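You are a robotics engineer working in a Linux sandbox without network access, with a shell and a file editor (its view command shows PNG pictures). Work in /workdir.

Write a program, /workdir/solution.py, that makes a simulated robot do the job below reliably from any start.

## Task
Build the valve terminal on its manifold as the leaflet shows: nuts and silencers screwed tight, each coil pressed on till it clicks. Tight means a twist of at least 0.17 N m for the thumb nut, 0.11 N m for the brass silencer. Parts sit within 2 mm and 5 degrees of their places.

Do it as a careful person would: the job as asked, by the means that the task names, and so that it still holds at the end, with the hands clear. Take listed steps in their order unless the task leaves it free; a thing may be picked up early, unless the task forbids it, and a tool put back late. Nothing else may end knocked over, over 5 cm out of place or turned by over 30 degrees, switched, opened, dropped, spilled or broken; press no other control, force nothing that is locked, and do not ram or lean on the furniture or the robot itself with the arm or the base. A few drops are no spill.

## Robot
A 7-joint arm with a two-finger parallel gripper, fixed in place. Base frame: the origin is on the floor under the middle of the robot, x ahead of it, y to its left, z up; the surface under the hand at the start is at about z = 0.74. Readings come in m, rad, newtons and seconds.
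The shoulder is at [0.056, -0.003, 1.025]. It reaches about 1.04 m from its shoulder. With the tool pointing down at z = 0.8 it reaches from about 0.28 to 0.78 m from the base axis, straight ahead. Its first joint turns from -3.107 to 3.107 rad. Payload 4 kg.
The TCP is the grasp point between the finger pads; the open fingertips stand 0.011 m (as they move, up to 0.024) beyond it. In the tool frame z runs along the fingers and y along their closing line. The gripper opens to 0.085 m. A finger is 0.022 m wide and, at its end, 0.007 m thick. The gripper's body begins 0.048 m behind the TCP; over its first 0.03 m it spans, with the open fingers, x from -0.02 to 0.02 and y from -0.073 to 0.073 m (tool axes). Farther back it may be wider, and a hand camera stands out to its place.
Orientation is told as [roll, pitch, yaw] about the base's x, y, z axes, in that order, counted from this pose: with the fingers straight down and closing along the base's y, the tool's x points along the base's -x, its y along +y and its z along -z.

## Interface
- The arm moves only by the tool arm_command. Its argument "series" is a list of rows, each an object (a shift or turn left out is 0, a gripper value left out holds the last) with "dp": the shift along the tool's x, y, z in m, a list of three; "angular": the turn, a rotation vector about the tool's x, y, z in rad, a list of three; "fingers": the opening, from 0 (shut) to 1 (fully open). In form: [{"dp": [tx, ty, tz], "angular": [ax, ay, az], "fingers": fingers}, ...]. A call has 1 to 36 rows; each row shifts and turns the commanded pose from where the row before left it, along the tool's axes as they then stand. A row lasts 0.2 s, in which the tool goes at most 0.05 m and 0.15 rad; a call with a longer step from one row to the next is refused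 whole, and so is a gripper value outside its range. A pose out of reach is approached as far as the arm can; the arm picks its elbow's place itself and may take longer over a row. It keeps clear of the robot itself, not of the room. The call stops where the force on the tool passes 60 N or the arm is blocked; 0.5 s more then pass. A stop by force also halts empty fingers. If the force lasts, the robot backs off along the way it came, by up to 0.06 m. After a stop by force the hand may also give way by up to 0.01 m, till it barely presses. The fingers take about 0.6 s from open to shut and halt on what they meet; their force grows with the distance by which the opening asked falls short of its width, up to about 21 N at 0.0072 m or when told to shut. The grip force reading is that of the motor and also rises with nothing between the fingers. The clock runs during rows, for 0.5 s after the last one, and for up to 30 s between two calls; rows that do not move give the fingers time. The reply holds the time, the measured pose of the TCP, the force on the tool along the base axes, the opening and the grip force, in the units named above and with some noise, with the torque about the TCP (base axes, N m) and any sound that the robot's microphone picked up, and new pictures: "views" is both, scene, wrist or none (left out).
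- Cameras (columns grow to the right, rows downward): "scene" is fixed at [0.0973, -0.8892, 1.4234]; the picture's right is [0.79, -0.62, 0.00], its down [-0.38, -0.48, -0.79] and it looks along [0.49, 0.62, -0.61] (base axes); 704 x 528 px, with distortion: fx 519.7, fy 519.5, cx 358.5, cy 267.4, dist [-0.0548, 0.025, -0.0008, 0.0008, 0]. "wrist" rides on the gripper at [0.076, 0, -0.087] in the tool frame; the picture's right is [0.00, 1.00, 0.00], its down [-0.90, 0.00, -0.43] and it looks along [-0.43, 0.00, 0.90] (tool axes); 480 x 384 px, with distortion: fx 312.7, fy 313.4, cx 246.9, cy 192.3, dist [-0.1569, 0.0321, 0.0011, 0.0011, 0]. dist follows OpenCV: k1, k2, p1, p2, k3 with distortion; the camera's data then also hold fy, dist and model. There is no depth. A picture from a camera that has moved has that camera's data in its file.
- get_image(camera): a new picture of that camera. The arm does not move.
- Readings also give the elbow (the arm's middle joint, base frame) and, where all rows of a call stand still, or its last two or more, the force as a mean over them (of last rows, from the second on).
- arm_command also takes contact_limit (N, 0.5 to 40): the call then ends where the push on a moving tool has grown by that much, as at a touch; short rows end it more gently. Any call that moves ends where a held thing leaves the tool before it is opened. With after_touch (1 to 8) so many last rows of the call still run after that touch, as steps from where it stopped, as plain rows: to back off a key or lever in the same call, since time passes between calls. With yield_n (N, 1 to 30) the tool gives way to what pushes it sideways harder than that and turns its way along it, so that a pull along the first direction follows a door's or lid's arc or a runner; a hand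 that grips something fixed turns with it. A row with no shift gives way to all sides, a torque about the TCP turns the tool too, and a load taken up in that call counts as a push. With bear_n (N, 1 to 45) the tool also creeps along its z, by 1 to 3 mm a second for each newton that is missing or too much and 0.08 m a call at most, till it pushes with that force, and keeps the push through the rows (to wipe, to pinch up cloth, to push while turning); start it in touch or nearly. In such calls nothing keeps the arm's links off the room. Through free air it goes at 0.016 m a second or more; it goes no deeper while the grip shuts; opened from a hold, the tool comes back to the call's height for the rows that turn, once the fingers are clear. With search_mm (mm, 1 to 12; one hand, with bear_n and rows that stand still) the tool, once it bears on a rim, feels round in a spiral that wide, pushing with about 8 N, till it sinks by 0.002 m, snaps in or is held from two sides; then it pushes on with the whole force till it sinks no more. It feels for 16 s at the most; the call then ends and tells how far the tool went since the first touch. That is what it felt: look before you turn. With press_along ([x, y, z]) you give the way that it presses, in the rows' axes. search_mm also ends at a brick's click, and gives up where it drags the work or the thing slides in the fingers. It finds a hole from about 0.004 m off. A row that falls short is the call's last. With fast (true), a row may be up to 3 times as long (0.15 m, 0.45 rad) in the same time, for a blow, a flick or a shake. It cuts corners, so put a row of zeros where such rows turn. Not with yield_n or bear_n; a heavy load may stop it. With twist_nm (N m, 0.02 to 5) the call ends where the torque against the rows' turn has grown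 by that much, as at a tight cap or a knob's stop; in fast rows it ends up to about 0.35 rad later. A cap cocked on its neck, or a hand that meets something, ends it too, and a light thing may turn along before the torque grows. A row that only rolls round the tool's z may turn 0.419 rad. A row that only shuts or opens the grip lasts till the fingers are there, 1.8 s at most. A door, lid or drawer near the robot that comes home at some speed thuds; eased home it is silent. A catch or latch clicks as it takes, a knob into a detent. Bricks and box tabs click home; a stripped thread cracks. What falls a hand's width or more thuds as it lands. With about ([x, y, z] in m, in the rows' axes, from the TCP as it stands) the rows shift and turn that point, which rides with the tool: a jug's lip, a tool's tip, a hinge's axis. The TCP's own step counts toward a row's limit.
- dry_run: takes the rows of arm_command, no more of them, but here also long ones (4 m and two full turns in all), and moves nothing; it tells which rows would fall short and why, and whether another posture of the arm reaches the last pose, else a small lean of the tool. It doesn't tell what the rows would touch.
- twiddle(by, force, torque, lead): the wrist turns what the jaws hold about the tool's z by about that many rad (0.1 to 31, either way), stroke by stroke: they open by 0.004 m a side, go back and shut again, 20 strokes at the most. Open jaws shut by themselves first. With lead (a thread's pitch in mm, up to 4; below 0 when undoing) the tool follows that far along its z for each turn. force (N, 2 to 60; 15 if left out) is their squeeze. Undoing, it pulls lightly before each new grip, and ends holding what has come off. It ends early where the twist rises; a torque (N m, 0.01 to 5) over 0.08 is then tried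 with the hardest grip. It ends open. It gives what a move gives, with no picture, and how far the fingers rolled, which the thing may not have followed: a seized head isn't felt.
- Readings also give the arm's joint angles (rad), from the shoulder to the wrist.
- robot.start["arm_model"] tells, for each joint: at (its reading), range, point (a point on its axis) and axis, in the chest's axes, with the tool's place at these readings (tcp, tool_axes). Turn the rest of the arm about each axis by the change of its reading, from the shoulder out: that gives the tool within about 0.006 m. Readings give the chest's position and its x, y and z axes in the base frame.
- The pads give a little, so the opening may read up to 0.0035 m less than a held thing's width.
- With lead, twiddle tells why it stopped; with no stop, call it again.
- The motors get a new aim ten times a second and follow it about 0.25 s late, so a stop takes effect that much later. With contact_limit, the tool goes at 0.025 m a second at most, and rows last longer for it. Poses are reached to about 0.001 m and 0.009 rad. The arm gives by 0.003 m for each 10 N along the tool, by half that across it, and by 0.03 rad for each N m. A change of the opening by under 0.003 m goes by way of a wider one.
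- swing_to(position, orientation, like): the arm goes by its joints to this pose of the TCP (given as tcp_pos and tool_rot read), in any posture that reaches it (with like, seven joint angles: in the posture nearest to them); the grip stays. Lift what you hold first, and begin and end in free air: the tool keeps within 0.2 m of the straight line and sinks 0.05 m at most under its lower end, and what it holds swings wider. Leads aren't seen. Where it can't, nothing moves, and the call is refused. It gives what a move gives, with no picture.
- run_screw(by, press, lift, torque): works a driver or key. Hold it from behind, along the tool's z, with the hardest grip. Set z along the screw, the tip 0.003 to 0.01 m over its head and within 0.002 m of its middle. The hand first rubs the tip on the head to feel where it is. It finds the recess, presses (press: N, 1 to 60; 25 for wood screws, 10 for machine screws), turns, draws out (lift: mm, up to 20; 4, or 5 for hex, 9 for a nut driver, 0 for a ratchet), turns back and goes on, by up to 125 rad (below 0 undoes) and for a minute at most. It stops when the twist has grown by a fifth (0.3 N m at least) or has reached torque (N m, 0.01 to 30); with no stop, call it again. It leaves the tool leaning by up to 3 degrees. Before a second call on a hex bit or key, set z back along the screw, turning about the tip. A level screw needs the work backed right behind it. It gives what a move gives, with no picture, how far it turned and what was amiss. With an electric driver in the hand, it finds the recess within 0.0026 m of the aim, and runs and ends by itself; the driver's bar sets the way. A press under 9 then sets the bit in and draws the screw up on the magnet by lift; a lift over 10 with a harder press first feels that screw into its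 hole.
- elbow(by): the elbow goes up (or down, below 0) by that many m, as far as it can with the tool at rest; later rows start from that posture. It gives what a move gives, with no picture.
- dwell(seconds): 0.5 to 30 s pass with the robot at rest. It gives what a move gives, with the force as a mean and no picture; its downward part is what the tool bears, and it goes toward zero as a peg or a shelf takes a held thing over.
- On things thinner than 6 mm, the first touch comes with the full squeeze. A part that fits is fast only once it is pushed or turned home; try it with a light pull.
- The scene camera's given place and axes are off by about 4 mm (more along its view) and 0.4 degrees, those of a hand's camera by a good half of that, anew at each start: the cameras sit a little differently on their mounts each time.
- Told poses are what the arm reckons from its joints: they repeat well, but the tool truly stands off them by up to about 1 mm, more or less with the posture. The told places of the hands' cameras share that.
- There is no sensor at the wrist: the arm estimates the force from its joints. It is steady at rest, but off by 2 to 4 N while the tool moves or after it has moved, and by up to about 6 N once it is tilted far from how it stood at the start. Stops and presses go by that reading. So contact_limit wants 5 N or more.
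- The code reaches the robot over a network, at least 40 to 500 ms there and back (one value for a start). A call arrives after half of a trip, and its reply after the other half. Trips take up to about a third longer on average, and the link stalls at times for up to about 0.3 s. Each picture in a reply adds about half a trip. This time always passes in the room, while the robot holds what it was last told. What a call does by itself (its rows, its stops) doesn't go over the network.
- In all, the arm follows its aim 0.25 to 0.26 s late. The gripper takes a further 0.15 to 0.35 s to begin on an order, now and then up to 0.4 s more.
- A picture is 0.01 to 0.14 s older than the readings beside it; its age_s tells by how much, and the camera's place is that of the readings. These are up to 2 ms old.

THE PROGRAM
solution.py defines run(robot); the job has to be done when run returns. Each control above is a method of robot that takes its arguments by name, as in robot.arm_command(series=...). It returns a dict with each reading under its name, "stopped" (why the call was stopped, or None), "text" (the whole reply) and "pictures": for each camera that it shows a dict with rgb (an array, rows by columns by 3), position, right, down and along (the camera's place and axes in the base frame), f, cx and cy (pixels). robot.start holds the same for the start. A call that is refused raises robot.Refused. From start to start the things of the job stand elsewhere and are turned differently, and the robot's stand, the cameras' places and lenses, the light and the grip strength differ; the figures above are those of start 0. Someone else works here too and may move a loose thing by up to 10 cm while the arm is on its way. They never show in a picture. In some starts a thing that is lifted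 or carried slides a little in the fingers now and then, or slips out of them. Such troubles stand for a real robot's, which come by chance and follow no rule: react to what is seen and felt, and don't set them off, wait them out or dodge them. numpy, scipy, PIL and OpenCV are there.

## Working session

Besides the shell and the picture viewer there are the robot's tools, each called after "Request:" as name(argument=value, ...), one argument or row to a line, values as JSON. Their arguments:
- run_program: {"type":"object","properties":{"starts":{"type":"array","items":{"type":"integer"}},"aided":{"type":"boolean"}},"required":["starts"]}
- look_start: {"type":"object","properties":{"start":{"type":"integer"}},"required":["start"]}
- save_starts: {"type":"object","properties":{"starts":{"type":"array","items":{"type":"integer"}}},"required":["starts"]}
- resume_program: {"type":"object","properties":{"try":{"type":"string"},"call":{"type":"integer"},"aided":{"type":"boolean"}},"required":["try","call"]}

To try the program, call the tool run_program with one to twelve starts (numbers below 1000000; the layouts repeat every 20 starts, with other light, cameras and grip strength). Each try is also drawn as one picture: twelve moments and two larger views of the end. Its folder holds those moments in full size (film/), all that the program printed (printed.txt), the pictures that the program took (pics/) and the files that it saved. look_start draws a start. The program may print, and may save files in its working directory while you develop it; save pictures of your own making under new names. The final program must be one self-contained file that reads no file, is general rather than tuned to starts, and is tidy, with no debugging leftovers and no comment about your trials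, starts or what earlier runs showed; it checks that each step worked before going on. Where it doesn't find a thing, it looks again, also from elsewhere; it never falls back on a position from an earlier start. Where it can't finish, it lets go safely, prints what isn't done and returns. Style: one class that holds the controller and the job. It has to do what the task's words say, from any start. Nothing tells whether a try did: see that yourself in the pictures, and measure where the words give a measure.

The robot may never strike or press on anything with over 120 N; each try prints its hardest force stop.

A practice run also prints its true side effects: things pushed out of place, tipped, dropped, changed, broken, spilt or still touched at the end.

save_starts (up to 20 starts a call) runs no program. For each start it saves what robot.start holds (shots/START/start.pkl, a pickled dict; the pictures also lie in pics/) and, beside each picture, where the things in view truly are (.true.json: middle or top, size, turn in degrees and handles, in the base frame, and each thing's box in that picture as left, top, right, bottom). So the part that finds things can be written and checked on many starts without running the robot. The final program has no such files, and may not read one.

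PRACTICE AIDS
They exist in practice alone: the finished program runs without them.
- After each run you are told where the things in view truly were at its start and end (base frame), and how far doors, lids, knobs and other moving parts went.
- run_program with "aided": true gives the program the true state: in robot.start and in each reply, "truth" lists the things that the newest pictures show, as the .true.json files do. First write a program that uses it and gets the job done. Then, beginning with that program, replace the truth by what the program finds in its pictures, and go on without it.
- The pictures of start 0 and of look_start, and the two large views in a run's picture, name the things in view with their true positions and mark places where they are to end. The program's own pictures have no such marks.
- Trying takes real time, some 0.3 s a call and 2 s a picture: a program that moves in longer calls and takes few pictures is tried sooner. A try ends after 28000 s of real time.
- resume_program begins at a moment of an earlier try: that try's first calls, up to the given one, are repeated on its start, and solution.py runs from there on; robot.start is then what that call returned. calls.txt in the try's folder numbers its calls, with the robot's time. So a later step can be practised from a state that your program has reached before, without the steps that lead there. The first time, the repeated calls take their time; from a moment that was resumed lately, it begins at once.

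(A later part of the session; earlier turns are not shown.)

```bash
cd /workdir; ls; wc -l src/*.py; ls runs | tail -15
```

```text
dev
pics
runs
shots
solution.py
src
start0
  474 src/1_head.py
  414 src/2_arm.py
  480 src/3_parts.py
  351 src/4_hand.py
  226 src/5_job.py
 1945 total
025_start119
026_start105
027_start105
028_start120
028_start121
028_start122
028_start124
028_start125
028_start127
028_start128
028_start132
028_start136
028_start137
028_start138
028_start139
```

```bash
cd /workdir; cat src/5_job.py
```

```text
    # ------------------------------------------------------------------------ fitting parts

    def _feel_for(self, seat):
        """Lowers the held part onto its seat, and tries close around where it meets a rim."""
        meets, rests = LEAD_IN[self.held.kind]
        clear = meets - rests + 3
        for probe in PROBES:
            height = self._lower(shift(z=rests) @ seat @ probe, clear)
            if height < 2.2 or not self.held:
                break
            clear = height + 2.5
        return height < 2.2

    def _feed(self, seat, fasten):
        """Feeds the held part onto its pins, stud or port; False if it doesn't go on."""
        above = shift(z=LEAD_IN[self.held.kind][0] + 14) @ seat
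        for _ in range(2):
            self.clicked = False
            if not self._carry(above):
                return False
            if self._feel_for(seat) and (not fasten or fasten()):
                return True
            if self._still_held():
                self._slide(shift(z=-self._height_over(above)) @ self.aim, 6.0)
            if not self._still_held():
                return False
        return False

    def _is_seated(self, part):
        """Whether pictures show a part where it was set."""
        middle, views = middle_of(part), [self._snap()]
        others = self._around(middle, part)
        for attempt in range(2):
            pose = self._fit(part.kind, part.pose, views, others, (2, 2, 0.3, 0.005, 0.005, 0.05),
                             (2.5, 1.5, 1))
            found = self._judge(part.kind, pose, views, others)
            if found.match > 0.45 and norm(middle_of(found) - middle) < 2.5:
                return True
            if attempt == 0:
                view = self._look(middle, 205, unlike=views)
                views += [view] if view else []
        return False

    def _place(self, kind, seat, fasten=None):
        """Brings a part of this kind onto a seat, made fast by `fasten`; it is still held."""
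        for _ in range(7):
            goal = self._fetch(kind, seat)
            if self._feed(goal, fasten):
                return goal
            if self.held:
                self._set_aside()
                self._search_near(kind, seat[:3, 3])
        raise RuntimeError(f"no {kind} would go onto its seat")

    def _lay(self, kind, seat):
        """Lays a part that only rests on its pins or studs."""
        for _ in range(4):
            part = self._let_go(self._place(kind, seat))
            if self._is_seated(part):
                part.built = True
                return
            self._lose(part)
        raise RuntimeError(f"the {kind} doesn't stay on its seat")

    def _holds_fast(self):
        """Whether the held part resists a light pull."""
        rest, push = self.tool[2, 3], max(self.reply["contact_force"][2], 0)
        self._slide(shift(z=2.5 + GIVE * push) @ self.aim, 1.0)
        rise = self.tool[2, 3] - rest
        self._slide(shift(z=-2.5) @ self.aim, 1.0)
        return rise < 1.0

    def _press_home(self):
        """Presses the held coil on till it clicks."""
        for limit in (8, 11, 14):
            if not self.clicked:
                self._slide(shift(z=-5) @ self.aim, 1.0, contact_limit=limit)
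        return self.clicked or self._holds_fast()

    def _press_on(self, seat):
        coil = self._let_go(self._place("solenoid coil", seat, self._press_home))
        coil.built = True
        self._confirm(coil)

    def _start_thread(self):
        """Turns the held part till it has caught its thread, and notes how far it has to go."""
        part, start = self.held, self.tool[2, 3]
        for _ in range(2):
            self._roll(self._wrist(self.aim).roll + STROKE / 2, PITCH)
            if self._holds_fast():
                part.to_go = LEAD_IN[part.kind][1] - (start - self.tool[2, 3])
                return True
            self._roll(-STROKE)
        return False

    def _turning_pose(self, part, yaw):
        thread = THREADS[part.kind]
        return moved_to(turn(yaw * Z) @ DOWN,
                        part.pose[:3, 3] + (thread.tips + fingertip(thread.width)) * Z)

    def _regrip(self, part, stroke):
        """Opens, winds the wrist back for a stroke and takes a threaded part again."""
        width = THREADS[part.kind].width
        self._grip(width + 6)
        self._roll(self._wrist(self.aim).roll - stroke / 2)
        self._slide(self._turning_pose(part, self._lean_and_yaw(self.aim)[1]))
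        self._grip(0)
        if abs(self.opening - width) > 3:
            raise RuntimeError(f"the {part.kind} isn't on its thread any more")

    def _screw_on(self, kind, seat):
        """Screws a part on till it is just clear of its seat."""
        goal = self._place(kind, seat, self._start_thread)
        part = self.held
        part.pose, part.built = goal, True
        angle = 2 * PI * (part.to_go - 0.5) / PITCH
        strokes = int(angle / STROKE) + 1
        for _ in range(strokes):
            self._regrip(part, angle / strokes)
            self._roll(angle / strokes, PITCH)
        return self._let_go(goal)

    def _bears(self, twist):
        """Whether the gripped part stops a slow turn with this twist (N m)."""
        self._roll(1.1, stride=0.05, twist_nm=twist)
        return "torque" in str(self.reply["stopped"])

    def _tighten(self, part, strokes=2):
        """Turns a part with the hardest grip; False unless it comes to bear its twist.

        The twist is tried at the start of each stroke that follows the given number of them.
        """
        thread = THREADS[part.kind]
        tool = self._turning_pose(part, np.arctan2(part.pose[1, 3], part.pose[0, 3]) + PI)
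        if not self._travel(tool @ shift(z=-HOVER), thread.width + 8):
            raise RuntimeError(f"the arm doesn't get to the {part.kind}")
        self._settle(tool @ shift(z=-HOVER + 10))
        self._slide(tool, 4.0, contact_limit=8)
        for margin in [None] * strokes + [1.1] * 3 + [1.0] * 4:
            self._regrip(part, STROKE)
            tight = margin is not None and self._bears(margin * thread.twist)
            self._roll(self._wrist(self.aim).roll + STROKE / 2, PITCH / 2, 0.2)
            if tight:
                break
        self._grip(thread.width + RELEASE)
        self._slide(self.aim @ shift(z=-HOVER), 12.0)
        return tight

    def _confirm(self, part, tight=True):
        """Notes what is in doubt about a part that has been made fast."""
        if not tight:
            self.doubts.append(f"a {part.kind} slips in the fingers before it bears its twist")
        if not self._is_seated(part):
            self.doubts.append(f"a {part.kind} is fast, but doesn't show squarely on its seat")

    # ------------------------------------------------------------------------ the job

    def _seat(self, x, y, z, yaw=0.0):
        return self.station @ shift(x, y, z) @ turn(yaw * Z)

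    def _find_things(self):
        self._take_stock(self._find_station() + self._survey())

    def _lay_seals(self):
        for y in PLACES:
            self._lay("seal plate", self._seat(0, y, 0))

    def _lay_valves(self):
        for y, kind in zip(PLACES, VALVE_ORDER):
            self._lay(kind, self._seat(0, y, 4))

    def _lay_bar(self):
        self._lay("clamp bar", self._seat(-10, 0, 30, PI / 2))

    def _screw_nuts(self):
        """Both nuts are run down before either is tightened, as one alone would tip the bar."""
        first, second = (self._screw_on("thumb nut", self._seat(x, y, 38)) for x, y in STUDS)
        self._tighten(second)
        self._confirm(first, self._tighten(first))
        self._confirm(second, self._tighten(second, strokes=0))

    def _press_coils(self):
        for y, kind in zip(PLACES, VALVE_ORDER):
            if "valve" in kind:
                self._press_on(self._seat(19, y, 30))

    def _screw_silencers(self):
        for x, y in PORTS:
            silencer = self._screw_on("brass silencer", self._seat(x, y, -7))
            self._confirm(silencer, self._tighten(silencer))

    def _withdraw(self):
        """Sets down what the hand holds, and takes the hand up and away from the work."""
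        if self.held and not self.held.built:
            self._set_aside()
        if self.held:
            self._let_go()
        self._go_home()

    def work(self):
        steps = [("finding the manifold and the parts", self._find_things),
                 ("the seal plates", self._lay_seals),
                 ("the valves and the blanking block", self._lay_valves),
                 ("the clamp bar", self._lay_bar),
                 ("the thumb nuts", self._screw_nuts),
                 ("the solenoid coils", self._press_coils),
                 ("the brass silencers", self._screw_silencers)]
        try:
            while steps:
                steps[0][1]()
                del steps[0]
        except (RuntimeError, self.robot.Refused) as trouble:
            print(f"Stopped: {trouble}. Not done: {', '.join(name for name, _ in steps)}.")
        try:
            self._withdraw()
        except self.robot.Refused as trouble:
            print(f"The hand couldn't be taken clear: {trouble}")
        for doubt in self.doubts:
            print(f"Not confirmed: {doubt}.")
        if not steps and not self.doubts:
            print("The valve terminal is built.")


def run(robot):
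    ValveTerminalJob(robot).work()
```

```bash
cd /workdir; cat src/2_arm.py
```

```text
class ValveTerminalJob:
    """The arm's controller, its eyes and the assembly job."""

    def __init__(self, robot):
        self.robot = robot
        self.clicked = False
        self._note(robot.start)
        self.aim = self.tool.copy()
        self.mount = np.eye(4)
        self.white = None
        self.station = None
        self.fixtures = {}
        self.parts = []
        self.held = None
        self.failed_grips = []
        self.unseen_places = []
        self.doubts = []

    # ------------------------------------------------------------------------ moving

    def _note(self, reply):
        self.reply = reply
        attitude = turn(Rotation.from_euler("xyz", reply["tool_rot"]).as_rotvec()) @ DOWN
        self.tool = moved_to(attitude, 1000 * np.array(reply["tcp_pos"]))
        self.opening = float(np.clip(1000 * reply["width"], 0, FULLY_OPEN))
        self.clicked |= any(line.startswith("heard") and ("snap" in line or "click" in line)
                            for line in reply["text"].splitlines())
        return reply

    def _follow(self, poses, opening=None, **options):
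        """Sends one row for each pose; False if the arm was stopped or fell short."""
        for first in range(0, len(poses), ROWS_PER_CALL):
            rows = []
            for pose in poses[first:first + ROWS_PER_CALL]:
                step = inv(self.aim) @ pose
                rows.append({"dp": (step[:3, 3] / 1000).tolist(),
                             "angular": rotation_of(step).tolist()})
                self.aim = pose
            if opening is not None:
                rows[0]["fingers"] = opening / FULLY_OPEN
            stopped = self._note(self.robot.arm_command(series=rows, **options))["stopped"]
            lag = inv(self.aim) @ self.tool
            if stopped or norm(lag[:3, 3]) > 15 or norm(rotation_of(lag)) > 0.15:
                self.aim = self.tool.copy()
                return False
        if norm(self.reply["contact_force"]) < 4:
            gain = 1.0 if norm(lag[:3, 3]) > 3 or norm(rotation_of(lag)) > 0.02 else 0.4
            self.aim = self.aim @ shift(*gain * lag[:3, 3]) @ turn(gain * rotation_of(lag))
        return True

    @staticmethod
    def _wrist(tool):
        """The wrist's distance from the shoulder and its three angles, with the elbow up."""
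        wrist = apply(tool, -HAND_LENGTH * Z) - SHOULDER
        span = norm(wrist)
        along = wrist / span
        above = unit(Z - along * along[2])
        forward = min((span ** 2 + UPPER_ARM ** 2 - FOREARM ** 2) / (2 * span), UPPER_ARM)
        elbow = forward * along + np.sqrt(UPPER_ARM ** 2 - forward ** 2) * above
        forearm = unit(wrist - elbow)
        hinge = unit(np.cross(forearm, tool[:3, 2]))
        return Record(span=span, swivel=angle_between(hinge, np.cross(Z, along)),
                      bend=angle_between(forearm, tool[:3, 2]),
                      roll=np.arctan2(hinge @ tool[:3, 0], -hinge @ tool[:3, 1]))

    def _reaches(self, tool):
        wrist = self._wrist(tool)
        return (NEAREST <= wrist.span <= REACH and wrist.swivel < 1.8 and 0.28 < wrist.bend < 1.98
                and abs(wrist.roll) < 2.97)

    @staticmethod
    def _within_reach(tool):
        """The pose, moved level towards the robot or away from it as the arm's length asks."""
        wrist = apply(tool, -HAND_LENGTH * Z) - SHOULDER
        limits = np.sqrt(np.maximum(np.array([NEAREST, REACH]) ** 2 - wrist[2] ** 2, 0))
        return shift(*np.clip(norm(wrist[:2]), *limits) * unit(wrist[:2]) - wrist[:2]) @ tool

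    @staticmethod
    def _lean_and_yaw(tool):
        lean = turn_onto(-Z, tool[:3, 2])
        level = turn(-lean) @ tool
        return lean, np.arctan2(-level[0, 1], level[1, 1])

    def _line(self, start, goal, stride=ROW_SHIFT, roll=None):
        """Poses along a straight line.

        Given the wrist's roll at the start, they turn the way round that its range allows.
        """
        (lean0, yaw0), (lean1, yaw1) = self._lean_and_yaw(start), self._lean_and_yaw(goal)
        travel = goal[:3, 3] - start[:3, 3]

        def between(share, spin):
            attitude = turn(lean0 + share * (lean1 - lean0)) @ turn((yaw0 + share * spin) * Z)
            return moved_to(attitude @ DOWN, start[:3, 3] + share * travel)

        spin = wrap(yaw1 - yaw0)
        if roll is not None and (abs(spin) > 0.05 or norm(travel[:2]) > 20):
            roll = self._roll_after(roll, [between(s, spin) for s in np.linspace(0, 1, 9)])
            spin -= roll - wrap(roll)
        count = int(max(norm(travel) / stride, (abs(spin) + norm(lean1 - lean0)) / ROW_TURN)) + 1
        return [between(k / count, spin) for k in range(1, count + 1)]

    def _roll_after(self, roll, poses):
        return np.unwrap([roll] + [self._wrist(pose).roll for pose in poses])[-1]

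    def _slide(self, goal, stride=ROW_SHIFT, **options):
        return self._follow(self._line(self.aim, goal, stride), **options)

    def _settle(self, goal):
        """Goes slowly to a pose nearby, and corrects what the arm falls short by."""
        self._slide(goal, 5.0)
        for _ in range(2):
            if norm(self.tool[:2, 3] - goal[:2, 3]) > 0.35:
                self._slide(goal)

    def _roll(self, angle, pitch=0.0, stride=ROW_ROLL, **options):
        """Turns the tool about its z, and follows a thread of this pitch."""
        count = int(abs(angle) / stride) + 1
        return self._follow([self.aim @ turn(a * Z) @ shift(z=pitch * a / (2 * PI))
                             for a in np.linspace(0, angle, count + 1)[1:]], **options)

    def _grip(self, opening):
        self._note(self.robot.arm_command(series=[{"fingers": min(opening / FULLY_OPEN, 1.0)}]))

    def _obstacles(self, without=None):
        solids = [s for group in self.fixtures.values() for s in group]
        for part in self.parts:
            if part is not without and part is not self.held:
                solids += placed(part.pose, SHAPES[part.kind])
        return solids

    def _route(self, goal, opening):
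        """Rows to a pose: straight if that is free, else over the top, else round the front.

        A held part is carried no higher than it has to be.
        """
        points = np.vstack([finger_points(round(max(self.opening, opening or 0)), 11), BODY_POINTS])
        if self.held:
            points = np.vstack([points, skin(placed(self.held.grip, SHAPES[self.held.kind]), 11)])
        solids, roll_now = self._obstacles(), self.reply["joint angles"][6]

        def room(pose):
            return distance(solids, apply(pose, points), 20.0).min()

        def is_free(pose):
            wrist = self._wrist(pose)
            return wrist.bend >= least_bend and wrist.swivel < 1.9 and room(pose) >= least_room

        def raised(pose, height, back=0.0, upright=False):
            if upright:
                pose = moved_to(turn(-self._lean_and_yaw(pose)[0]) @ pose, pose[:3, 3])
            rise = max(TABLE_HEIGHT + height - pose[2, 3], 0)
            return self._within_reach(shift(*-back * unit(pose[:2, 3]), rise) @ pose)

        def low_route():
            line = [self.aim] + self._line(self.aim, goal, 30, roll_now)
            rises = [next((h for h in range(0, 150, 10) if room(shift(z=h) @ pose) > 17), 150)
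                     for pose in line]
            return [self._within_reach(shift(z=max(rises[max(k - 1, 0):k + 2])) @ pose)
                    for k, pose in enumerate(line)] + [goal]

        least_room = min(14.0, room(self.aim) - 0.5, room(goal) - 0.5)
        least_bend = min(0.45, self._wrist(self.aim).bend - 0.03, self._wrist(goal).bend - 0.03)
        routes = [[goal], low_route()] if self.held else [[goal]]
        for height, *middle in ((90,), (90, 0, True), (165, 0, True), (165, 100, True),
                                (220, 200, True)):
            routes.append([raised(self.aim, height), raised(self.aim, height, *middle),
                           raised(goal, height, *middle), raised(goal, height), goal])
        for corners in routes:
            poses, roll = [self.aim], roll_now
            for corner in corners:
                if norm(corner - poses[-1]) > 1e-6 or corner is goal:
                    leg = [self._within_reach(p) for p in self._line(poses[-1], corner, 42, roll)]
                    poses, roll = poses + leg, self._roll_after(roll, leg)
            if all(map(is_free, poses[1:-1] + [(a + b) / 2 for a, b in zip(poses, poses[1:])])):
                break
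        path = [poses[0]]
        for pose in poses[1:]:
            far = norm(pose[:3, 3] - path[-1][:3, 3]) > ROW_SHIFT
            path += self._line(path[-1], pose) if far else [pose]
        return path[1:]

    def _travel(self, goal, opening=None):
        """Goes to a pose through free air, in the arm's usual posture; False if it can't."""
        for attempt in range(2):
            if attempt:
                if self.held and not self._still_held():
                    return False
                self._go_home()
            arrived = self._follow(self._route(goal, opening), opening)
            _, _, elbow_swing, _, _, wrist_bend, _ = self.reply["joint angles"]
            if arrived and wrist_bend > 0:
                if abs(elbow_swing) > 0.6 and abs(self._wrist(self.tool).roll) < 2.6:
                    self._note(self.robot.elbow(by=0.3))
                return True
        return False

    def _go_home(self):
        """Lifts the hand clear and swings it to the bench's front, elbow up and wrist mid-way."""
        self.aim = self.tool.copy()
        self._follow([self._within_reach(shift(z=rise) @ self.tool)
                      for rise in np.arange(0, max(HOME[2] - self.tool[2, 3], 1), 25.0)])
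        bearing = float(np.arctan2(self.tool[1, 3], self.tool[0, 3]))
        with suppress(self.robot.Refused):
            self._note(self.robot.swing_to(
                position=(apply(turn(bearing * Z), HOME) / 1000).tolist(),
                orientation=[0, 0, wrap(bearing + PI)], like=[bearing, 0.3, 0, 1.5, 0, 1.3, 0]))
        self.aim = self.tool.copy()

    # ------------------------------------------------------------------------ seeing

    def _view(self, picture, on_wrist=True):
        told = np.eye(4)
        u, _, v = np.linalg.svd(np.array([picture[k] for k in ("right", "down", "along")]).T)
        told[:3, :3], told[:3, 3] = u @ v, 1000 * np.array(picture["position"])
        lens = np.array([[picture["f"], 0, picture["cx"]],
                         [0, picture.get("fy", picture["f"]), picture["cy"]], [0, 0, 1]])
        return Record(rgb=np.asarray(picture["rgb"]), told=told, lens=lens, tool=self.tool,
                      pose=told @ self.mount if on_wrist else told, opening=self.opening,
                      dist=np.array(picture.get("dist", np.zeros(5)), float), on_wrist=on_wrist)

    def _snap(self):
        """A wrist picture with the arm at rest."""
        self._note(self.robot.dwell(seconds=0.5))
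        view = self._view(self.robot.get_image(camera="wrist")["pictures"]["wrist"])
        if self.white is not None:
            self._prepare(view)
        return view

    @staticmethod
    def _project(view, points, pose=None):
        pose = view.pose if pose is None else pose
        local = (points - pose[:3, 3]) @ pose[:3, :3]
        x, y = np.moveaxis(local[..., :2] / np.maximum(local[..., 2:], 1.0), -1, 0)
        r2 = np.minimum(x * x + y * y, 2.0)
        k1, k2, p1, p2, k3 = view.dist
        radial = 1 + r2 * (k1 + r2 * (k2 + r2 * k3))
        bent = np.stack([x * (radial + 2 * p1 * y + 2 * p2 * x) + p2 * r2,
                         y * (radial + 2 * p2 * x + 2 * p1 * y) + p1 * r2], -1)
        return np.clip(bent * np.diag(view.lens)[:2] + view.lens[:2, 2], -3000, 3000)

    @staticmethod
    def _at_height(view, pixels, height):
        """Where the rays through the pixels meet a level plane."""
        flat = cv2.undistortPoints(np.array(pixels, float).reshape(-1, 1, 2), view.lens, view.dist)
        rays = np.c_[flat[:, 0], np.ones(len(flat))] @ view.pose[:3, :3].T
        return view.pose[:3, 3] + rays * (height - view.pose[2, 3]) / np.minimum(rays[:, 2:], -0.05)

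    def _look(self, target, span, unlike=(), yaws=None, leans=(0.0, 0.3, 0.55, 0.8)):
        """Looks at a point from about `span` away, from another side than the views `unlike`."""
        outwards = unit(np.r_[target[:2] - SHOULDER[:2], 0])
        roll_now = self.reply["joint angles"][6]
        solids, points = self._obstacles(), np.vstack([finger_points(FULLY_OPEN, 11), BODY_POINTS])
        if yaws is None:
            yaws = self._lean_and_yaw(self.aim)[1] + np.arange(16) * PI / 8
        options = []
        for yaw in yaws:
            for lean in leans:
                attitude = turn(lean * np.cross(outwards, Z)) @ turn(yaw * Z) @ DOWN
                sight = apply(attitude, CAMERA_SIGHT)
                alike = max([sight @ unit(target - v.pose[:3, 3]) for v in unlike], default=0)
                for extra in (0, 30, 70):
                    eye = target - (span + extra) * sight
                    tool = moved_to(attitude, eye - apply(attitude, CAMERA_AT))
                    if self._reaches(tool):
                        wrist = self._wrist(tool)
                        cost = (0.4 * abs(wrist.roll - roll_now) + 2 * ramp(wrist.bend, 0.6, 0.3)
                                + 5 * ramp(abs(wrist.roll), 2.75, 2.97) + lean + extra / 50
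                                + 4 * (1 + sight[2]) + 3 * ramp(alike, 0.87, 1))
                        options.append((cost, tool, eye))
        options.sort(key=lambda option: option[0])
        around = target + 13 * np.array([X, -X, Y, -Y])
        exposed = around[distance(solids, around) > 0]
        best = None
        for cost, tool, eye in options:
            if best and cost > best[0]:
                break
            if distance(solids, apply(tool, points), 15.0).min() < 15:
                continue
            if len(exposed):
                rays = exposed + np.linspace(0.08, 0.9, 40)[:, None, None] * (eye - exposed)
                cost += 3 * np.mean(distance(solids, rays, 1.0).min(0) < 0)
            if not best or cost < best[0]:
                best = cost, tool
        if not best:
            return None
        self._travel(best[1], FULLY_OPEN)
        return self._snap()

    # ------------------------------------------------------------------------ the manifold

    @staticmethod
    def _dark_dots(view):
        """Centres of small round dark spots on a bright ground."""
        grey = cv2.cvtColor(view.rgb, cv2.COLOR_RGB2GRAY).astype(np.float32)
        disc = cv2.getStructuringElement(cv2.MORPH_ELLIPSE, (19, 19))
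        ground = cv2.morphologyEx(grey, cv2.MORPH_CLOSE, disc)
        depth = 1 - grey / np.maximum(ground, 1)
        mask = (depth > 0.5) & (ground > 0.45 * np.median(grey))
        _, labels, stats, _ = cv2.connectedComponentsWithStats(mask.astype(np.uint8))
        dots = []
        for label, (_, _, w, h, area) in enumerate(stats):
            if 5 <= area <= 200 and area > 0.55 * w * h and max(w, h) <= 2 * min(w, h):
                rows, cols = np.nonzero(cv2.dilate((labels == label).astype(np.uint8), None))
                weights = ramp(depth[rows, cols], 0.15, 0.7)
                dots.append(np.average(np.c_[cols, rows], axis=0, weights=weights))
        return np.array(dots).reshape(-1, 2)

    def _match_manifold(self, view):
        """The station's rough pose, facing the robot, from the pattern of air holes; or None."""
        dots = self._dark_dots(view)
        if len(dots) < 10:
            return None
        dots = self._at_height(view, dots, TABLE_HEIGHT - TABLE)
        best = 9.0, None
        for a, b in np.argwhere(np.abs(norm(dots[:, None] - dots, axis=2) - 152) < 5):
            across = dots[a] - dots[b]
            pose = shift(*(dots[a] + dots[b]) / 2) @ turn(np.arctan2(-across[0], across[1]) * Z)
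            misses = norm(apply(pose, AIR_HOLES)[:, None] - dots, axis=2).min(1)
            score = np.exp(-(misses / 2.5) ** 2).sum()
            if score > best[0] and pose[:2, 0] @ pose[:2, 3] > 0:
                best = score, pose
        return best[1]

    @staticmethod
    def _sample(image, pixels):
        grid = pixels.reshape(len(pixels), -1, 2).astype(np.float32)
        values = cv2.remap(image, grid, None, cv2.INTER_LINEAR, borderMode=cv2.BORDER_REPLICATE)
        return unpacked(values).reshape(pixels.shape[:-1] + image.shape[2:])

    def _calibrate(self, views, guess):
        """Fits the station's pose and the camera's true mount; False unless the holes agree."""
        dots = [self._dark_dots(view) for view in views]

        def poses(p):
            return shift(*p[:3]) @ turn(p[3] * Z), shift(*p[4:7]) @ turn(p[7:])

        def predicted(p):
            station, mount = poses(p)
            return [self._project(v, apply(station, AIR_HOLES), v.told @ mount) for v in views]

        p = np.r_[guess[:3, 3], rotation_of(guess)[2], np.zeros(6)]
        for gate in (12.0, 5.0, 2.5):
            matches = []
            for holes, found in zip(predicted(p), dots):
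                offsets = np.r_[found, [(-99, -99)]][None] - holes[:, None]
                trials = offsets.reshape(-1, 2)
                trials = np.r_[[(0, 0)], trials[norm(trials, axis=1) < gate]]
                misses = norm(offsets[None] - trials[:, None, None], axis=3)
                misses = misses[np.minimum(misses.min(2), 3).sum(1).argmin()]
                seen = misses.min(1) < 2.5
                matches.append((seen, found[misses.argmin(1)[seen]]))

            def residuals(p):
                errors = [(holes[seen] - found).ravel()
                          for holes, (seen, found) in zip(predicted(p), matches)]
                priors = np.r_[(p[2] - TABLE_HEIGHT + TABLE) / 1.0, p[4:7] / 3, p[7:] / 0.004]
                return np.concatenate(errors + [priors])

            fit = least_squares(residuals, p, loss="soft_l1", x_scale="jac")
            p = fit.x
        agreeing = np.sum(norm(fit.fun[:-7].reshape(-1, 2), axis=1) < 0.7)
        if agreeing < 0.85 * len(AIR_HOLES) * len(views):
            return False
        self.station, self.mount = poses(p)
        for view in views:
            view.pose = view.told @ self.mount
        return True

    def _station_hints(self):
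        """Where to look for the manifold: by the green seal plates, then all along the bench."""
        view = self._view(self.robot.start["pictures"]["scene"], on_wrist=False)
        rgb = view.rgb / np.median(view.rgb, axis=(0, 1))
        rows, cols = np.nonzero(rgb[..., 1] > 1.4 * rgb[..., [0, 2]].max(2) + 0.05)
        hints = []
        if len(rows):
            pixels = np.c_[cols, rows][::len(rows) // 600 + 1]
            green = self._at_height(view, pixels, TABLE_HEIGHT + 20)
            close = norm(green[:, None] - green, axis=2) < 110
            rack = green[close[close.sum(1).argmax()]].mean(0)
            hints.append(rack - 120 * unit(np.r_[rack[:2], 0]))
        return hints + [np.array([560 * np.cos(a), 560 * np.sin(a), TABLE_HEIGHT])
                        for a in (0, 0.4, -0.4, 0.8, -0.8, 1.2, -1.2)]

    def _find_station(self):
        """Finds the manifold and calibrates the camera on it; gives the views that this took."""
        for hint in self._station_hints():
            yaw = np.arctan2(hint[1], hint[0]) + PI
            first = self._look(hint, 350, yaws=yaw + np.array([PI / 2, -PI / 2]))
            self.station = first and self._match_manifold(first)
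            if self.station is None:
                continue
            self.fixtures = {"table": [box(2000, 2000, (0, TABLE_HEIGHT), "ground")],
                             "manifold": placed(self.station, MANIFOLD),
                             "neighbours": placed(self.station, NEIGHBOURS),
                             "leaflet": placed(self.station @ shift(-15) @ LEAFLET_POSE,
                                               [box((0, 90), 310, (0, 310))])}
            side = np.sign(self.reply["joint angles"][6])
            views = [first] + [self._look(self.station[:3, 3], 200, leans=(0.0, 0.2),
                                          yaws=yaw + side * spin * PI * np.array([1, 0.8]))
                               for spin in (0.5, 0.0, -0.5)]
            views = [view for view in views if view]
            if len(views) > 2 and any(self._calibrate(views, self.station @ shift(x, y))
                                      for y in (0, 38, -38) for x in (0, 11, -11)):
                self.fixtures["manifold"] = placed(self.station, MANIFOLD)
                table = self.station[2, 3] + TABLE
                self.fixtures["table"] = [box(2000, 2000, (0, table), "ground")]
                self.white = np.median([view.rgb[::8, ::8] for view in views], axis=(0, 1, 2))
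                for view in views:
                    self._prepare(view)
                return views
        raise RuntimeError("the manifold wasn't found")
```

```bash
cd /workdir; ls runs/028_start136 runs/028_start136/pics; cat runs/028_start136/calls.txt | cut -c1-200; cat src/1_head.py | sed -n 1,140p
```

```text
runs/028_start136:
calls.txt
film
film.png
pics
printed.txt
solution.py

runs/028_start136/pics:
000_scene.json
000_scene.png
000_wrist.json
000_wrist.png
004_wrist.json
004_wrist.png
007_wrist.json
007_wrist.png
011_wrist.json
011_wrist.png
015_wrist.json
015_wrist.png
019_wrist.json
019_wrist.png
023_wrist.json
023_wrist.png
028_wrist.json
028_wrist.png
033_wrist.json
033_wrist.png
1 4.0 s arm_command
2 5.5 s dwell
3 5.9 s get_image
4 7.6 s arm_command
5 9.0 s dwell
6 9.4 s get_image
7 11.8 s arm_command
8 13.2 s dwell
9 13.7 s get_image
10 17.8 s arm_command
11 19.2 s dwell
12 19.6 s get_image
13 24.7 s arm_command
14 26.1 s dwell
15 26.6 s get_image
16 32.5 s arm_command
17 34.0 s dwell
18 34.4 s get_image
19 40.9 s arm_command
20 42.9 s elbow
21 44.3 s dwell
22 44.7 s get_image
23 51.5 s arm_command
24 54.1 s elbow
25 55.5 s dwell
26 56.0 s get_image
27 58.5 s arm_command
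28 63.6 s swing_to
"""Builds the pneumatic valve terminal on its manifold, in the order of the leaflet.

The wrist camera is calibrated on the manifold's hole pattern.  Parts are found by fitting
their shapes to the pictures, gripped where a model of the hand clears everything around
them, measured again in the fingers and fed onto their seats by touch.  A part that lies,
stands on its head or is only reached with a leaning hand is first stood on a free spot.

Lengths are in millimetres and angles in radians; a pose is a 4 x 4 matrix.
"""
from contextlib import suppress
from functools import lru_cache
from itertools import product
from types import SimpleNamespace as Record

import cv2
import numpy as np
from numpy.linalg import inv, norm
from scipy.optimize import least_squares
from scipy.spatial.transform import Rotation

X, Y, Z = np.eye(3)
PI = np.pi


# ---------------------------------------------------------------------------- geometry

def shift(x=0.0, y=0.0, z=0.0):
    pose = np.eye(4)
    pose[:3, 3] = x, y, z
    return pose


def turn(rotation_vector):
    pose = np.eye(4)
    pose[:3, :3] = cv2.Rodrigues(np.array(rotation_vector, float))[0]
    return pose


def rotation_of(pose):
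    return Rotation.from_matrix(pose[:3, :3]).as_rotvec()


def angle_between(a, b):
    return np.arctan2(norm(np.cross(a, b)), a @ b)


def turn_onto(a, b):
    """The shortest rotation vector that takes the direction a to b."""
    return unit(np.cross(a, b)) * angle_between(a, b)


def turn_about(point, rotation_vector):
    return shift(*point) @ turn(rotation_vector) @ shift(*-point)


def moved_to(pose, position):
    pose = pose.copy()
    pose[:3, 3] = position
    return pose


def apply(pose, points):
    return np.asarray(points, float) @ pose[:3, :3].T + pose[:3, 3]


def unit(vectors):
    return vectors / np.maximum(norm(vectors, axis=-1, keepdims=True), 1e-12)


def wrap(angle):
    return (angle + PI) % (2 * PI) - PI


def ramp(value, low, high):
    return np.clip((value - low) / (high - low), 0, 1)


def packed(values):
    """A map of values from -1 to 1, as bytes."""
    return np.uint8(np.clip(values, -1, 1) * 127 + 128.5)


def unpacked(image):
    return (image - np.float32(128)) / 127 if image.dtype == np.uint8 else image


def box(x, y, z, colour=None, rounded=False):
    """A solid block; each extent is a (from, to) pair, or one number for both ways."""
    low, high = np.array([sorted(e) if np.ndim(e) else (-e, e) for e in (x, y, z)], float).T
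    return Record(pose=shift(*(low + high) / 2), half=(high - low) / 2, colour=colour,
                  rounded=rounded)


def rod(radius, z, colour=None, x=0.0, y=0.0):
    """A solid upright cylinder."""
    return box((x - radius, x + radius), (y - radius, y + radius), z, colour, rounded=True)


def spot(radius, z, colour=None, x=0.0):
    """A hole's mouth or a round mark on a level face."""
    return rod(radius, (z - 0.02, z + 0.02), colour, x)


def placed(pose, solids):
    return [Record(**{**vars(s), "pose": pose @ s.pose}) for s in solids]


def distance(solids, points, far=60.0):
    """Signed distance from each point to the nearest solid, at most `far`."""
    flat = points.reshape(-1, 3)
    nearest = np.full(len(flat), far)
    low, high = flat.min(0) - far, flat.max(0) + far
    for s in solids:
        centre, axes = s.pose[:3, 3], s.pose[:3, :3]
        extent = np.abs(axes) @ s.half
        if (centre + extent < low).any() or (centre - extent > high).any():
            continue
        x, y, z = np.abs(axes.T @ (flat - centre).T)
        if s.rounded:
            side = np.hypot(x, y) - s.half[0]
        else:
            side = _outside(x - s.half[0], y - s.half[1])
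        nearest = np.minimum(nearest, _outside(side, z - s.half[2]))
    return nearest.reshape(points.shape[:-1])


def _outside(a, b):
    return np.where((a > 0) & (b > 0), np.sqrt(a * a + b * b), np.maximum(a, b))


def trace(solids, eye, points):
    """At what share of the way to each point the ray from the eye meets a solid, and which."""
    shares, indices = np.full(len(points), np.inf), np.full(len(points), -1)
    rays = points - eye
    for index, s in enumerate(solids):
        origin = (eye - s.pose[:3, 3]) @ s.pose[:3, :3]
        ray = s.pose[:3, :3].T @ rays.T + 1e-9
        middle, spread = -origin[:, None] / ray, s.half[:, None] / np.abs(ray)
        if s.rounded:
            square = ray[0] ** 2 + ray[1] ** 2
```

```bash
cd /workdir; cat src/4_hand.py
```

```text
    # ------------------------------------------------------------------------ handling parts

    def _crowding(self, tool, width, opening, solids):
        """The cost of having the hand at a pose: the less room the more, endless without any."""
        if tool[2, 2] > -0.35 or not all(map(self._reaches, (tool, tool @ shift(z=-HOVER)))):
            return np.inf
        body = distance(solids, apply(tool, BODY_POINTS), 30.0).min()
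        if body < 7:
            return np.inf
        shut = distance(solids, apply(tool, finger_points(width, 4)), 10.0).min()
        wide = finger_points(opening, 4) - np.array([0, 9, 28])[:, None, None] * Z
        gaps = distance(solids, apply(tool, wide), 10.0).min(1)
        if min(shut, gaps[0]) < -0.3 or gaps[1:].min() < 0.8:
            return np.inf
        wrist = self._wrist(tool)
        return (ramp(body, 22, 7) + (ramp(gaps, 8, 0) ** 2) @ (1.0, 1.5, 1.0) + ramp(shut, 3, 0)
                + 0.8 * ramp(wrist.span, 700, REACH) + ramp(wrist.swivel, 0.8, 1.8)
                + ramp(wrist.bend, 0.5, 0.28) + 0.08 * abs(wrist.roll)
                + ramp(abs(wrist.roll), 2.4, 2.85) + 4 * ramp(abs(wrist.roll), 2.8, 2.97))

    def _approach(self, part, start, grip, solids):
        """The cheapest way to get a grip on a part that rests at `start`, or None."""
        body, best = placed(start, SHAPES[part.kind]), None
        poses = [start] if grip.rough else twins(part.kind, start)
        for (margin, skew, price), twin in product(APPROACHES, poses):
            if best and price >= best.cost or skew and (grip.rough or grip.width > 30):
                break
            twin = turn_about(apply(twin, grip.anchor), skew * Z) @ twin
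            tool, opening = twin @ grip.pose, min(grip.width + margin, round(FULLY_OPEN))
            cost = price + self._crowding(tool, grip.width, opening, solids) + sum(
                2 * ramp(norm(tool[:3] - failed[:3], axis=0) @ (20, 20, 20, 1), 30, 0)
                for failed in self.failed_grips)
            if cost < (best.cost if best else np.inf) and (not skew or (
                    distance(body, apply(tool, finger_points(opening, 4))).min() > 2.5
                    and distance(solids, apply(twin, SKINS[part.kind])).min() > -1)):
                best = Record(cost=cost, twin=inv(start) @ twin, opening=opening)
        return best

    def _planner(self, part, start, grips=None):
        """Gives a function that plans the cheapest grip from `start` to one of some goals."""
        here, approaches = self._around(start[:3, 3], part, 280), {}
        grips = sorted(GRIPS[part.kind] if grips is None else grips, key=lambda grip: grip.cost)

        def plan(goals, final=False):
            there, best = self._around(goals[0][:3, 3], part, 280), None
            for index, grip in enumerate(grips):
                if best and grip.cost >= best.cost or final and not grip.final:
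                    continue
                if index not in approaches:
                    approaches[index] = self._approach(part, start, grip, here)
                approach = approaches[index]
                if not approach or best and grip.cost + approach.cost >= best.cost:
                    continue
                opened = grip.width + RELEASE
                arrivals = [self._crowding(goal @ grip.pose, grip.width, opened, there)
                            for goal in goals]
                cost = grip.cost + approach.cost + min(arrivals)
                if cost < (best.cost if best else np.inf):
                    best = Record(cost=cost, grip=grip, goal=goals[int(np.argmin(arrivals))],
                                  twin=approach.twin, opening=approach.opening)
            return best

        return plan

    def _study(self, part):
        """Looks closely at a loose part, from two sides unless it plainly stands upright."""
        middle, views = middle_of(part), []
        for _ in range(2):
            view = self._look(middle, 280 if part.kind == "clamp bar" else 205, unlike=views)
            views += [view] if view else []
            if views and part.pose[2, 2] > 0.9999 and part.tries < 1 and self._stays(part, views):
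                break
        self._observe(views, middle)
        return views

    def _stays(self, part, views):
        """Whether the views show a part well and where it is thought to be."""
        middle = middle_of(part)
        fresh = self._measure(part.kind, part.pose, views, self._around(middle, part))
        return (fresh.shown > (0.3 if part.kind == "clamp bar" else 0.5)
                and fresh.match > max(0.8 * part.match - 0.05, 0.45)
                and norm(middle_of(fresh) - middle) < 3.5)

    def _last_look(self, part, views):
        """Measures a part once more from just above it; False if it seems to have been moved.

        A part that has been found anew at the same place is taken to be hidden from here.
        """
        middle, view = middle_of(part), self._snap()
        if self._stays(part, [view]):
            others = self._around(middle, part)
            part.pose = self._measure(part.kind, part.pose, views + [view], others).pose
        elif all(norm(middle - place) > 4 for place in self.unseen_places):
            self.unseen_places.append(middle)
            self._observe([view], middle)
            return False
        return True

    def _pick(self, part, plan, views):
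        """Grips and lifts a part as planned; False if it has moved or isn't in the fingers."""
        grip = plan.twin @ plan.grip.pose
        if not self._travel(part.pose @ grip @ shift(z=-HOVER), plan.opening):
            self.failed_grips.append(part.pose @ grip)
            return False
        if not self._last_look(part, views):
            return False
        tool = part.pose @ grip
        self._slide(tool @ shift(z=-HOVER + 5))
        self._slide(tool @ shift(z=1.5 * (part.kind == "seal plate")), 4.0, contact_limit=8)
        offset = (inv(tool) @ self.tool)[:3, 3]
        if offset[2] > (-1.5 if part.kind in FLAT_PARTS else -3.0):
            self._grip(0)
            narrowest = 1.5 if plan.grip.rough else plan.grip.width - 4.5
            if narrowest < self.opening < plan.grip.width + 2.5:
                offset = (inv(tool) @ self.tool)[:3, 3]
                self.held, part.width, part.anchor = part, self.opening, plan.grip.anchor
                part.grip = shift(-offset[0], 0, -offset[2]) @ inv(plan.grip.pose)
                self._slide(shift(z=28) @ self.aim, 8.0)
                return self._still_held()
            self._grip(plan.opening)
        self.failed_grips.append(tool)
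        self._slide(self.aim @ shift(z=-HOVER), 15.0)
        self._observe([self._snap()], middle_of(part))
        return False

    def _still_held(self):
        """Whether a part is in the fingers; one that fell is looked for below."""
        part = self.held
        if part and self.reply["stopped"]:
            self._note(self.robot.dwell(seconds=1.0))
        if part and abs(self.opening - part.width) > min(4, part.width / 2):
            print(f"The {part.kind} slipped out of the fingers; looking for it.")
            self.held = None
            part.pose = moved_to(part.pose, np.r_[self.tool[:2, 3], TABLE_HEIGHT])
            self._slide(shift(z=30) @ self.aim)
            self._lose(part)
        return self.held is not None

    def _lose(self, part):
        """Forgets where a part was thought to be, and looks for it about that place."""
        self._forget(part)
        self._search_near(part.kind, middle_of(part))

    def _measure_in_hand(self):
        """Finds how the held part sits in the fingers now."""
        part, view = self.held, self._snap()
        axes, expected = self.tool[:3, :3], self.tool @ part.grip
        anchor = apply(expected, part.anchor)
        downwards = unit(axes @ (axes[2] * (-1, 0, -1)))
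        moves = np.array([across * axes[:, 0] + along * downwards
                          for across in (0, -0.8, 0.8) for along in np.arange(-5, 15, 0.8)])

        def slid(*pitches):
            poses = [turn_about(anchor, pitch * axes[:, 1]) @ expected for pitch in pitches]
            trials = [self._best_move(part.kind, pose, moves, [view], 0.2) for pose in poses]
            return max(trials, key=lambda trial: trial[1])[0]

        found, tipped = [], slid(-0.08, 0.08, -0.17, 0.17, -0.3, 0.3)
        for pose, handicap in ((expected, 0.0), (slid(0), 0.05),
                               (tipped, 0.07 if part.kind in FLAT_PARTS else 0.12)):
            pose = self._fit(part.kind, pose, [view], [], (1.5, 0.1, 0.3, 1e-3, 0.01, 3e-3),
                             (2.0, 1.5, 1.0, 1.0), axes)
            found.append((self._judge(part.kind, pose, [view], [], 0.1), handicap))
        best, _ = max(found, key=lambda trial: trial[0].match - trial[1])
        if best.match > 0.4:
            part.grip = inv(self.tool) @ best.pose

    def _carry(self, goal):
        """Brings the held part to a pose and measures it there; False if it doesn't get there."""
        arrived = self._travel(goal @ inv(self.held.grip))
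        if self._still_held() and arrived:
            self._measure_in_hand()
        return self._still_held() and arrived

    def _height_over(self, goal):
        part = self.held
        return apply(self.tool @ part.grip, part.anchor)[2] - apply(goal, part.anchor)[2]

    def _lower(self, goal, clear, limit=8):
        """Lowers the held part from `clear` above a pose till it touches.

        Tells the height that is left, which is endless if the part has fallen.
        """
        tool = goal @ inv(self.held.grip)
        self._settle(shift(z=clear) @ tool)
        for depth in (3, 7, 11):
            if not (self._still_held()
                    and self._slide(shift(z=-depth) @ tool, 2.5, contact_limit=limit)
                    and self._height_over(goal) < 1.2 - depth):
                break
        return self._height_over(goal) if self._still_held() else np.inf

    def _let_go(self, pose=None):
        """Opens the fingers a little and draws them off the held part."""
        part, self.held = self.held, None
        part.pose = self.tool @ part.grip if pose is None else pose
        self._grip(part.width + RELEASE)
        self._slide(self.aim @ shift(z=-HOVER), 12.0)
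        return part

    def _free_spots(self, part):
        """A few spots on the bench's front where a part can be set down, the best first."""
        solids = [s for s in self._obstacles(part) if s is not self.fixtures["table"][0]]
        spots = apply(self.station, [(x, y, TABLE) for x in range(-230, -100, 20)
                                     for y in range(-360, 361, 20)])
        here = self.tool[:3, 3] if part is self.held else middle_of(part)
        room = distance(solids, spots + 6 * Z, 75 + SHAPES[part.kind][0].half[0])
        awkward = np.abs(norm(spots[:, :2], axis=1) - 500)
        worth = room - norm(spots - here, axis=1) / 14 - awkward / 4
        chosen = []
        for k in np.argsort(-worth):
            if room[k] > 40 and all(norm(spots[k] - spot) > 110 for spot in chosen):
                chosen.append(spots[k])
        return chosen[:3] or [spots[room.argmax()]]

    def _stands(self, part, spot, attitude=np.eye(4), yaws=np.arange(12) * PI / 6):
        """The freest poses of a part that rests on a spot; the yaws count from facing the robot."""
        centred = moved_to(attitude, 0) @ shift(*-MIDDLES[part.kind])
        foot = spot - apply(centred, SKINS[part.kind])[:, 2].min() * Z
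        poses = [shift(*foot) @ turn((np.arctan2(-spot[1], -spot[0]) + yaw) * Z) @ centred
                 for yaw in yaws]
        solids = [s for s in self._around(spot, part, 150) if s.colour != "ground"]
        room = [distance(solids, apply(pose, SKINS[part.kind]), 12.0).min() for pose in poses]
        return [pose for pose, free in zip(poses, room) if free >= max(room) - 2]

    def _plan_righting(self, part, start, spots):
        """A plan that stands a part up, or lays it so that it can be stood up next; or None."""
        plan_to = self._planner(part, start)
        for spot in spots:
            plan = plan_to(self._stands(part, spot))
            if plan:
                return plan
        if part.kind not in FLAT_PARTS and start[2, 2] < 0.7:
            on_side = turn(PI / 2 * Y) @ turn((not is_round(part.kind)) * PI / 2 * Z)
            for spot in spots:
                for halfway in self._stands(part, spot, on_side, SIDEWAYS):
                    plan = plan_to([halfway, halfway @ turn(PI * Z)])
                    if plan and self._planner(part, halfway)(self._stands(part, spot)):
                        return plan
        return None

    def _plan_shifting(self, part, spot):
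        """A plan that takes a part to a spot as it lies, turned to be righted there; or None."""
        kind, pose = part.kind, part.pose
        x, y, _ = pose[:3, 1 if abs(pose[2, 2]) > 0.7 else 2]
        righting = 0.4 * (kind in FLAT_PARTS) * turn_onto(pose[:3, 2], Z)
        attitude = turn(-np.arctan2(y, x) * Z) @ turn(righting) @ pose
        goals = self._stands(part, spot, attitude, SIDEWAYS)
        goals = [goal for goal in goals if self._plan_righting(part, goal, [spot])] or goals
        return (self._planner(part, pose)(goals)
                or self._planner(part, pose, rough_grips(kind, pose))(goals))

    def _plan_restand(self, part):
        spots = self._free_spots(part)
        return self._plan_righting(part, part.pose, spots) or self._plan_shifting(part, spots[0])

    def _put_down(self, goal):
        if self._carry(shift(z=25) @ goal):
            self._lower(goal, 20, 6)
            if self.held:
                self._let_go()

    def _set_aside(self):
        """Puts the held part down on a free spot: upright if its grip allows, else as it comes."""
        part, solids = self.held, self._obstacles()
        width, spots = round(part.width), self._free_spots(part)
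        options = [(self._crowding(goal @ inv(part.grip), width, width + RELEASE, solids), goal)
                   for spot in spots for goal in self._stands(part, spot)]
        cost, goal = min(options, key=lambda option: option[0])
        if cost < np.inf:
            self._put_down(goal)
        if self.held:
            x, y, z = spots[0]
            self._travel(shift(x, y, z + 90) @ turn(np.arctan2(-y, -x) * Z) @ DOWN)
            self._slide(shift(z=-80) @ self.aim, 4.0, contact_limit=6)
        if self._still_held():
            self._lose(self._let_go())

    def _restand(self, part, views):
        """Moves a part to a free spot, upright or nearer to it; False if it can't be gripped."""
        plan = self._plan_restand(part)
        if plan and self._pick(part, plan, views):
            self._put_down(plan.goal)
        if self.held:
            self._set_aside()
        return plan is not None

    def _make_room(self, part):
        """Moves away the nearest loose part that can be moved."""
        middle = middle_of(part)
        for other in sorted(self._loose(), key=lambda other: norm(middle_of(other) - middle)):
            if other is not part and norm(middle_of(other) - middle) < 110:
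                views = self._study(other)
                if self._is_known(other) and self._restand(other, views):
                    return

    def _survey(self, dx=0.0, dy=0.0, span=310):
        views = [self._look(apply(self.station, (x + dx, y + dy, TABLE)), span) for x, y in SURVEY]
        return [view for view in views if view]

    def _search_near(self, kind, point):
        """Looks from several sides for a part that has gone missing about a point."""
        known, views = list(self.parts), []
        for span in (270, 270, 340, 220):
            if self._missing(kind):
                view = self._look(point, span, unlike=views)
                views += [view] if view else []
                self._discover(kind, views, fallen=len(views) > 1)
                if len(views) == 1:
                    found = self.parts[len(known):]
                    self.parts = known + [part for part in found if part.match > GOOD_MATCH]

    def _search_bench(self, kind):
        """Looks for a part over the whole bench, from new places each time."""
        for dx, dy, span in ((0, 0, 310), (70, 90, 280), (-60, -80, 280), (110, -60, 250)):
            views = self._survey(dx, dy, span)
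            self._observe(views)
            self._discover(kind, views, fallen=True)
            if self._loose(kind):
                return
        raise RuntimeError(f"no {kind} was found")

    def _choose(self, kind, seat):
        """The loose part to take next: one on the manifold first, else a plain and near one."""
        def cost(part):
            x, y, _ = apply(inv(self.station), middle_of(part))
            on_manifold = abs(x) < 65 and abs(y) < 185
            return (part.tries + 3 * ramp(part.match, GOOD_MATCH, 0.5) - part.pose[2, 2]
                    + norm(middle_of(part) - seat[:3, 3]) / 1000 - 5 * on_manifold)

        if not self._loose(kind):
            self._search_bench(kind)
        return min(self._loose(kind), key=cost)

    def _fetch(self, kind, seat):
        """Takes a part of this kind in a grip fit for the seat; gives the pose that it goes to."""
        for _ in range(14):
            part = self._choose(kind, seat)
            part.tries += 0.4
            views = self._study(part)
            if self._is_known(part):
                plan = self._planner(part, part.pose)(twins(kind, seat), final=True)
                if plan and self._pick(part, plan, views):
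                    return plan.goal
                if not plan and not self._restand(part, views):
                    part.tries += 1
                    self._make_room(part)
            if not self._is_known(part):
                self._search_near(kind, middle_of(part))
        raise RuntimeError(f"no {kind} could be picked up")
```

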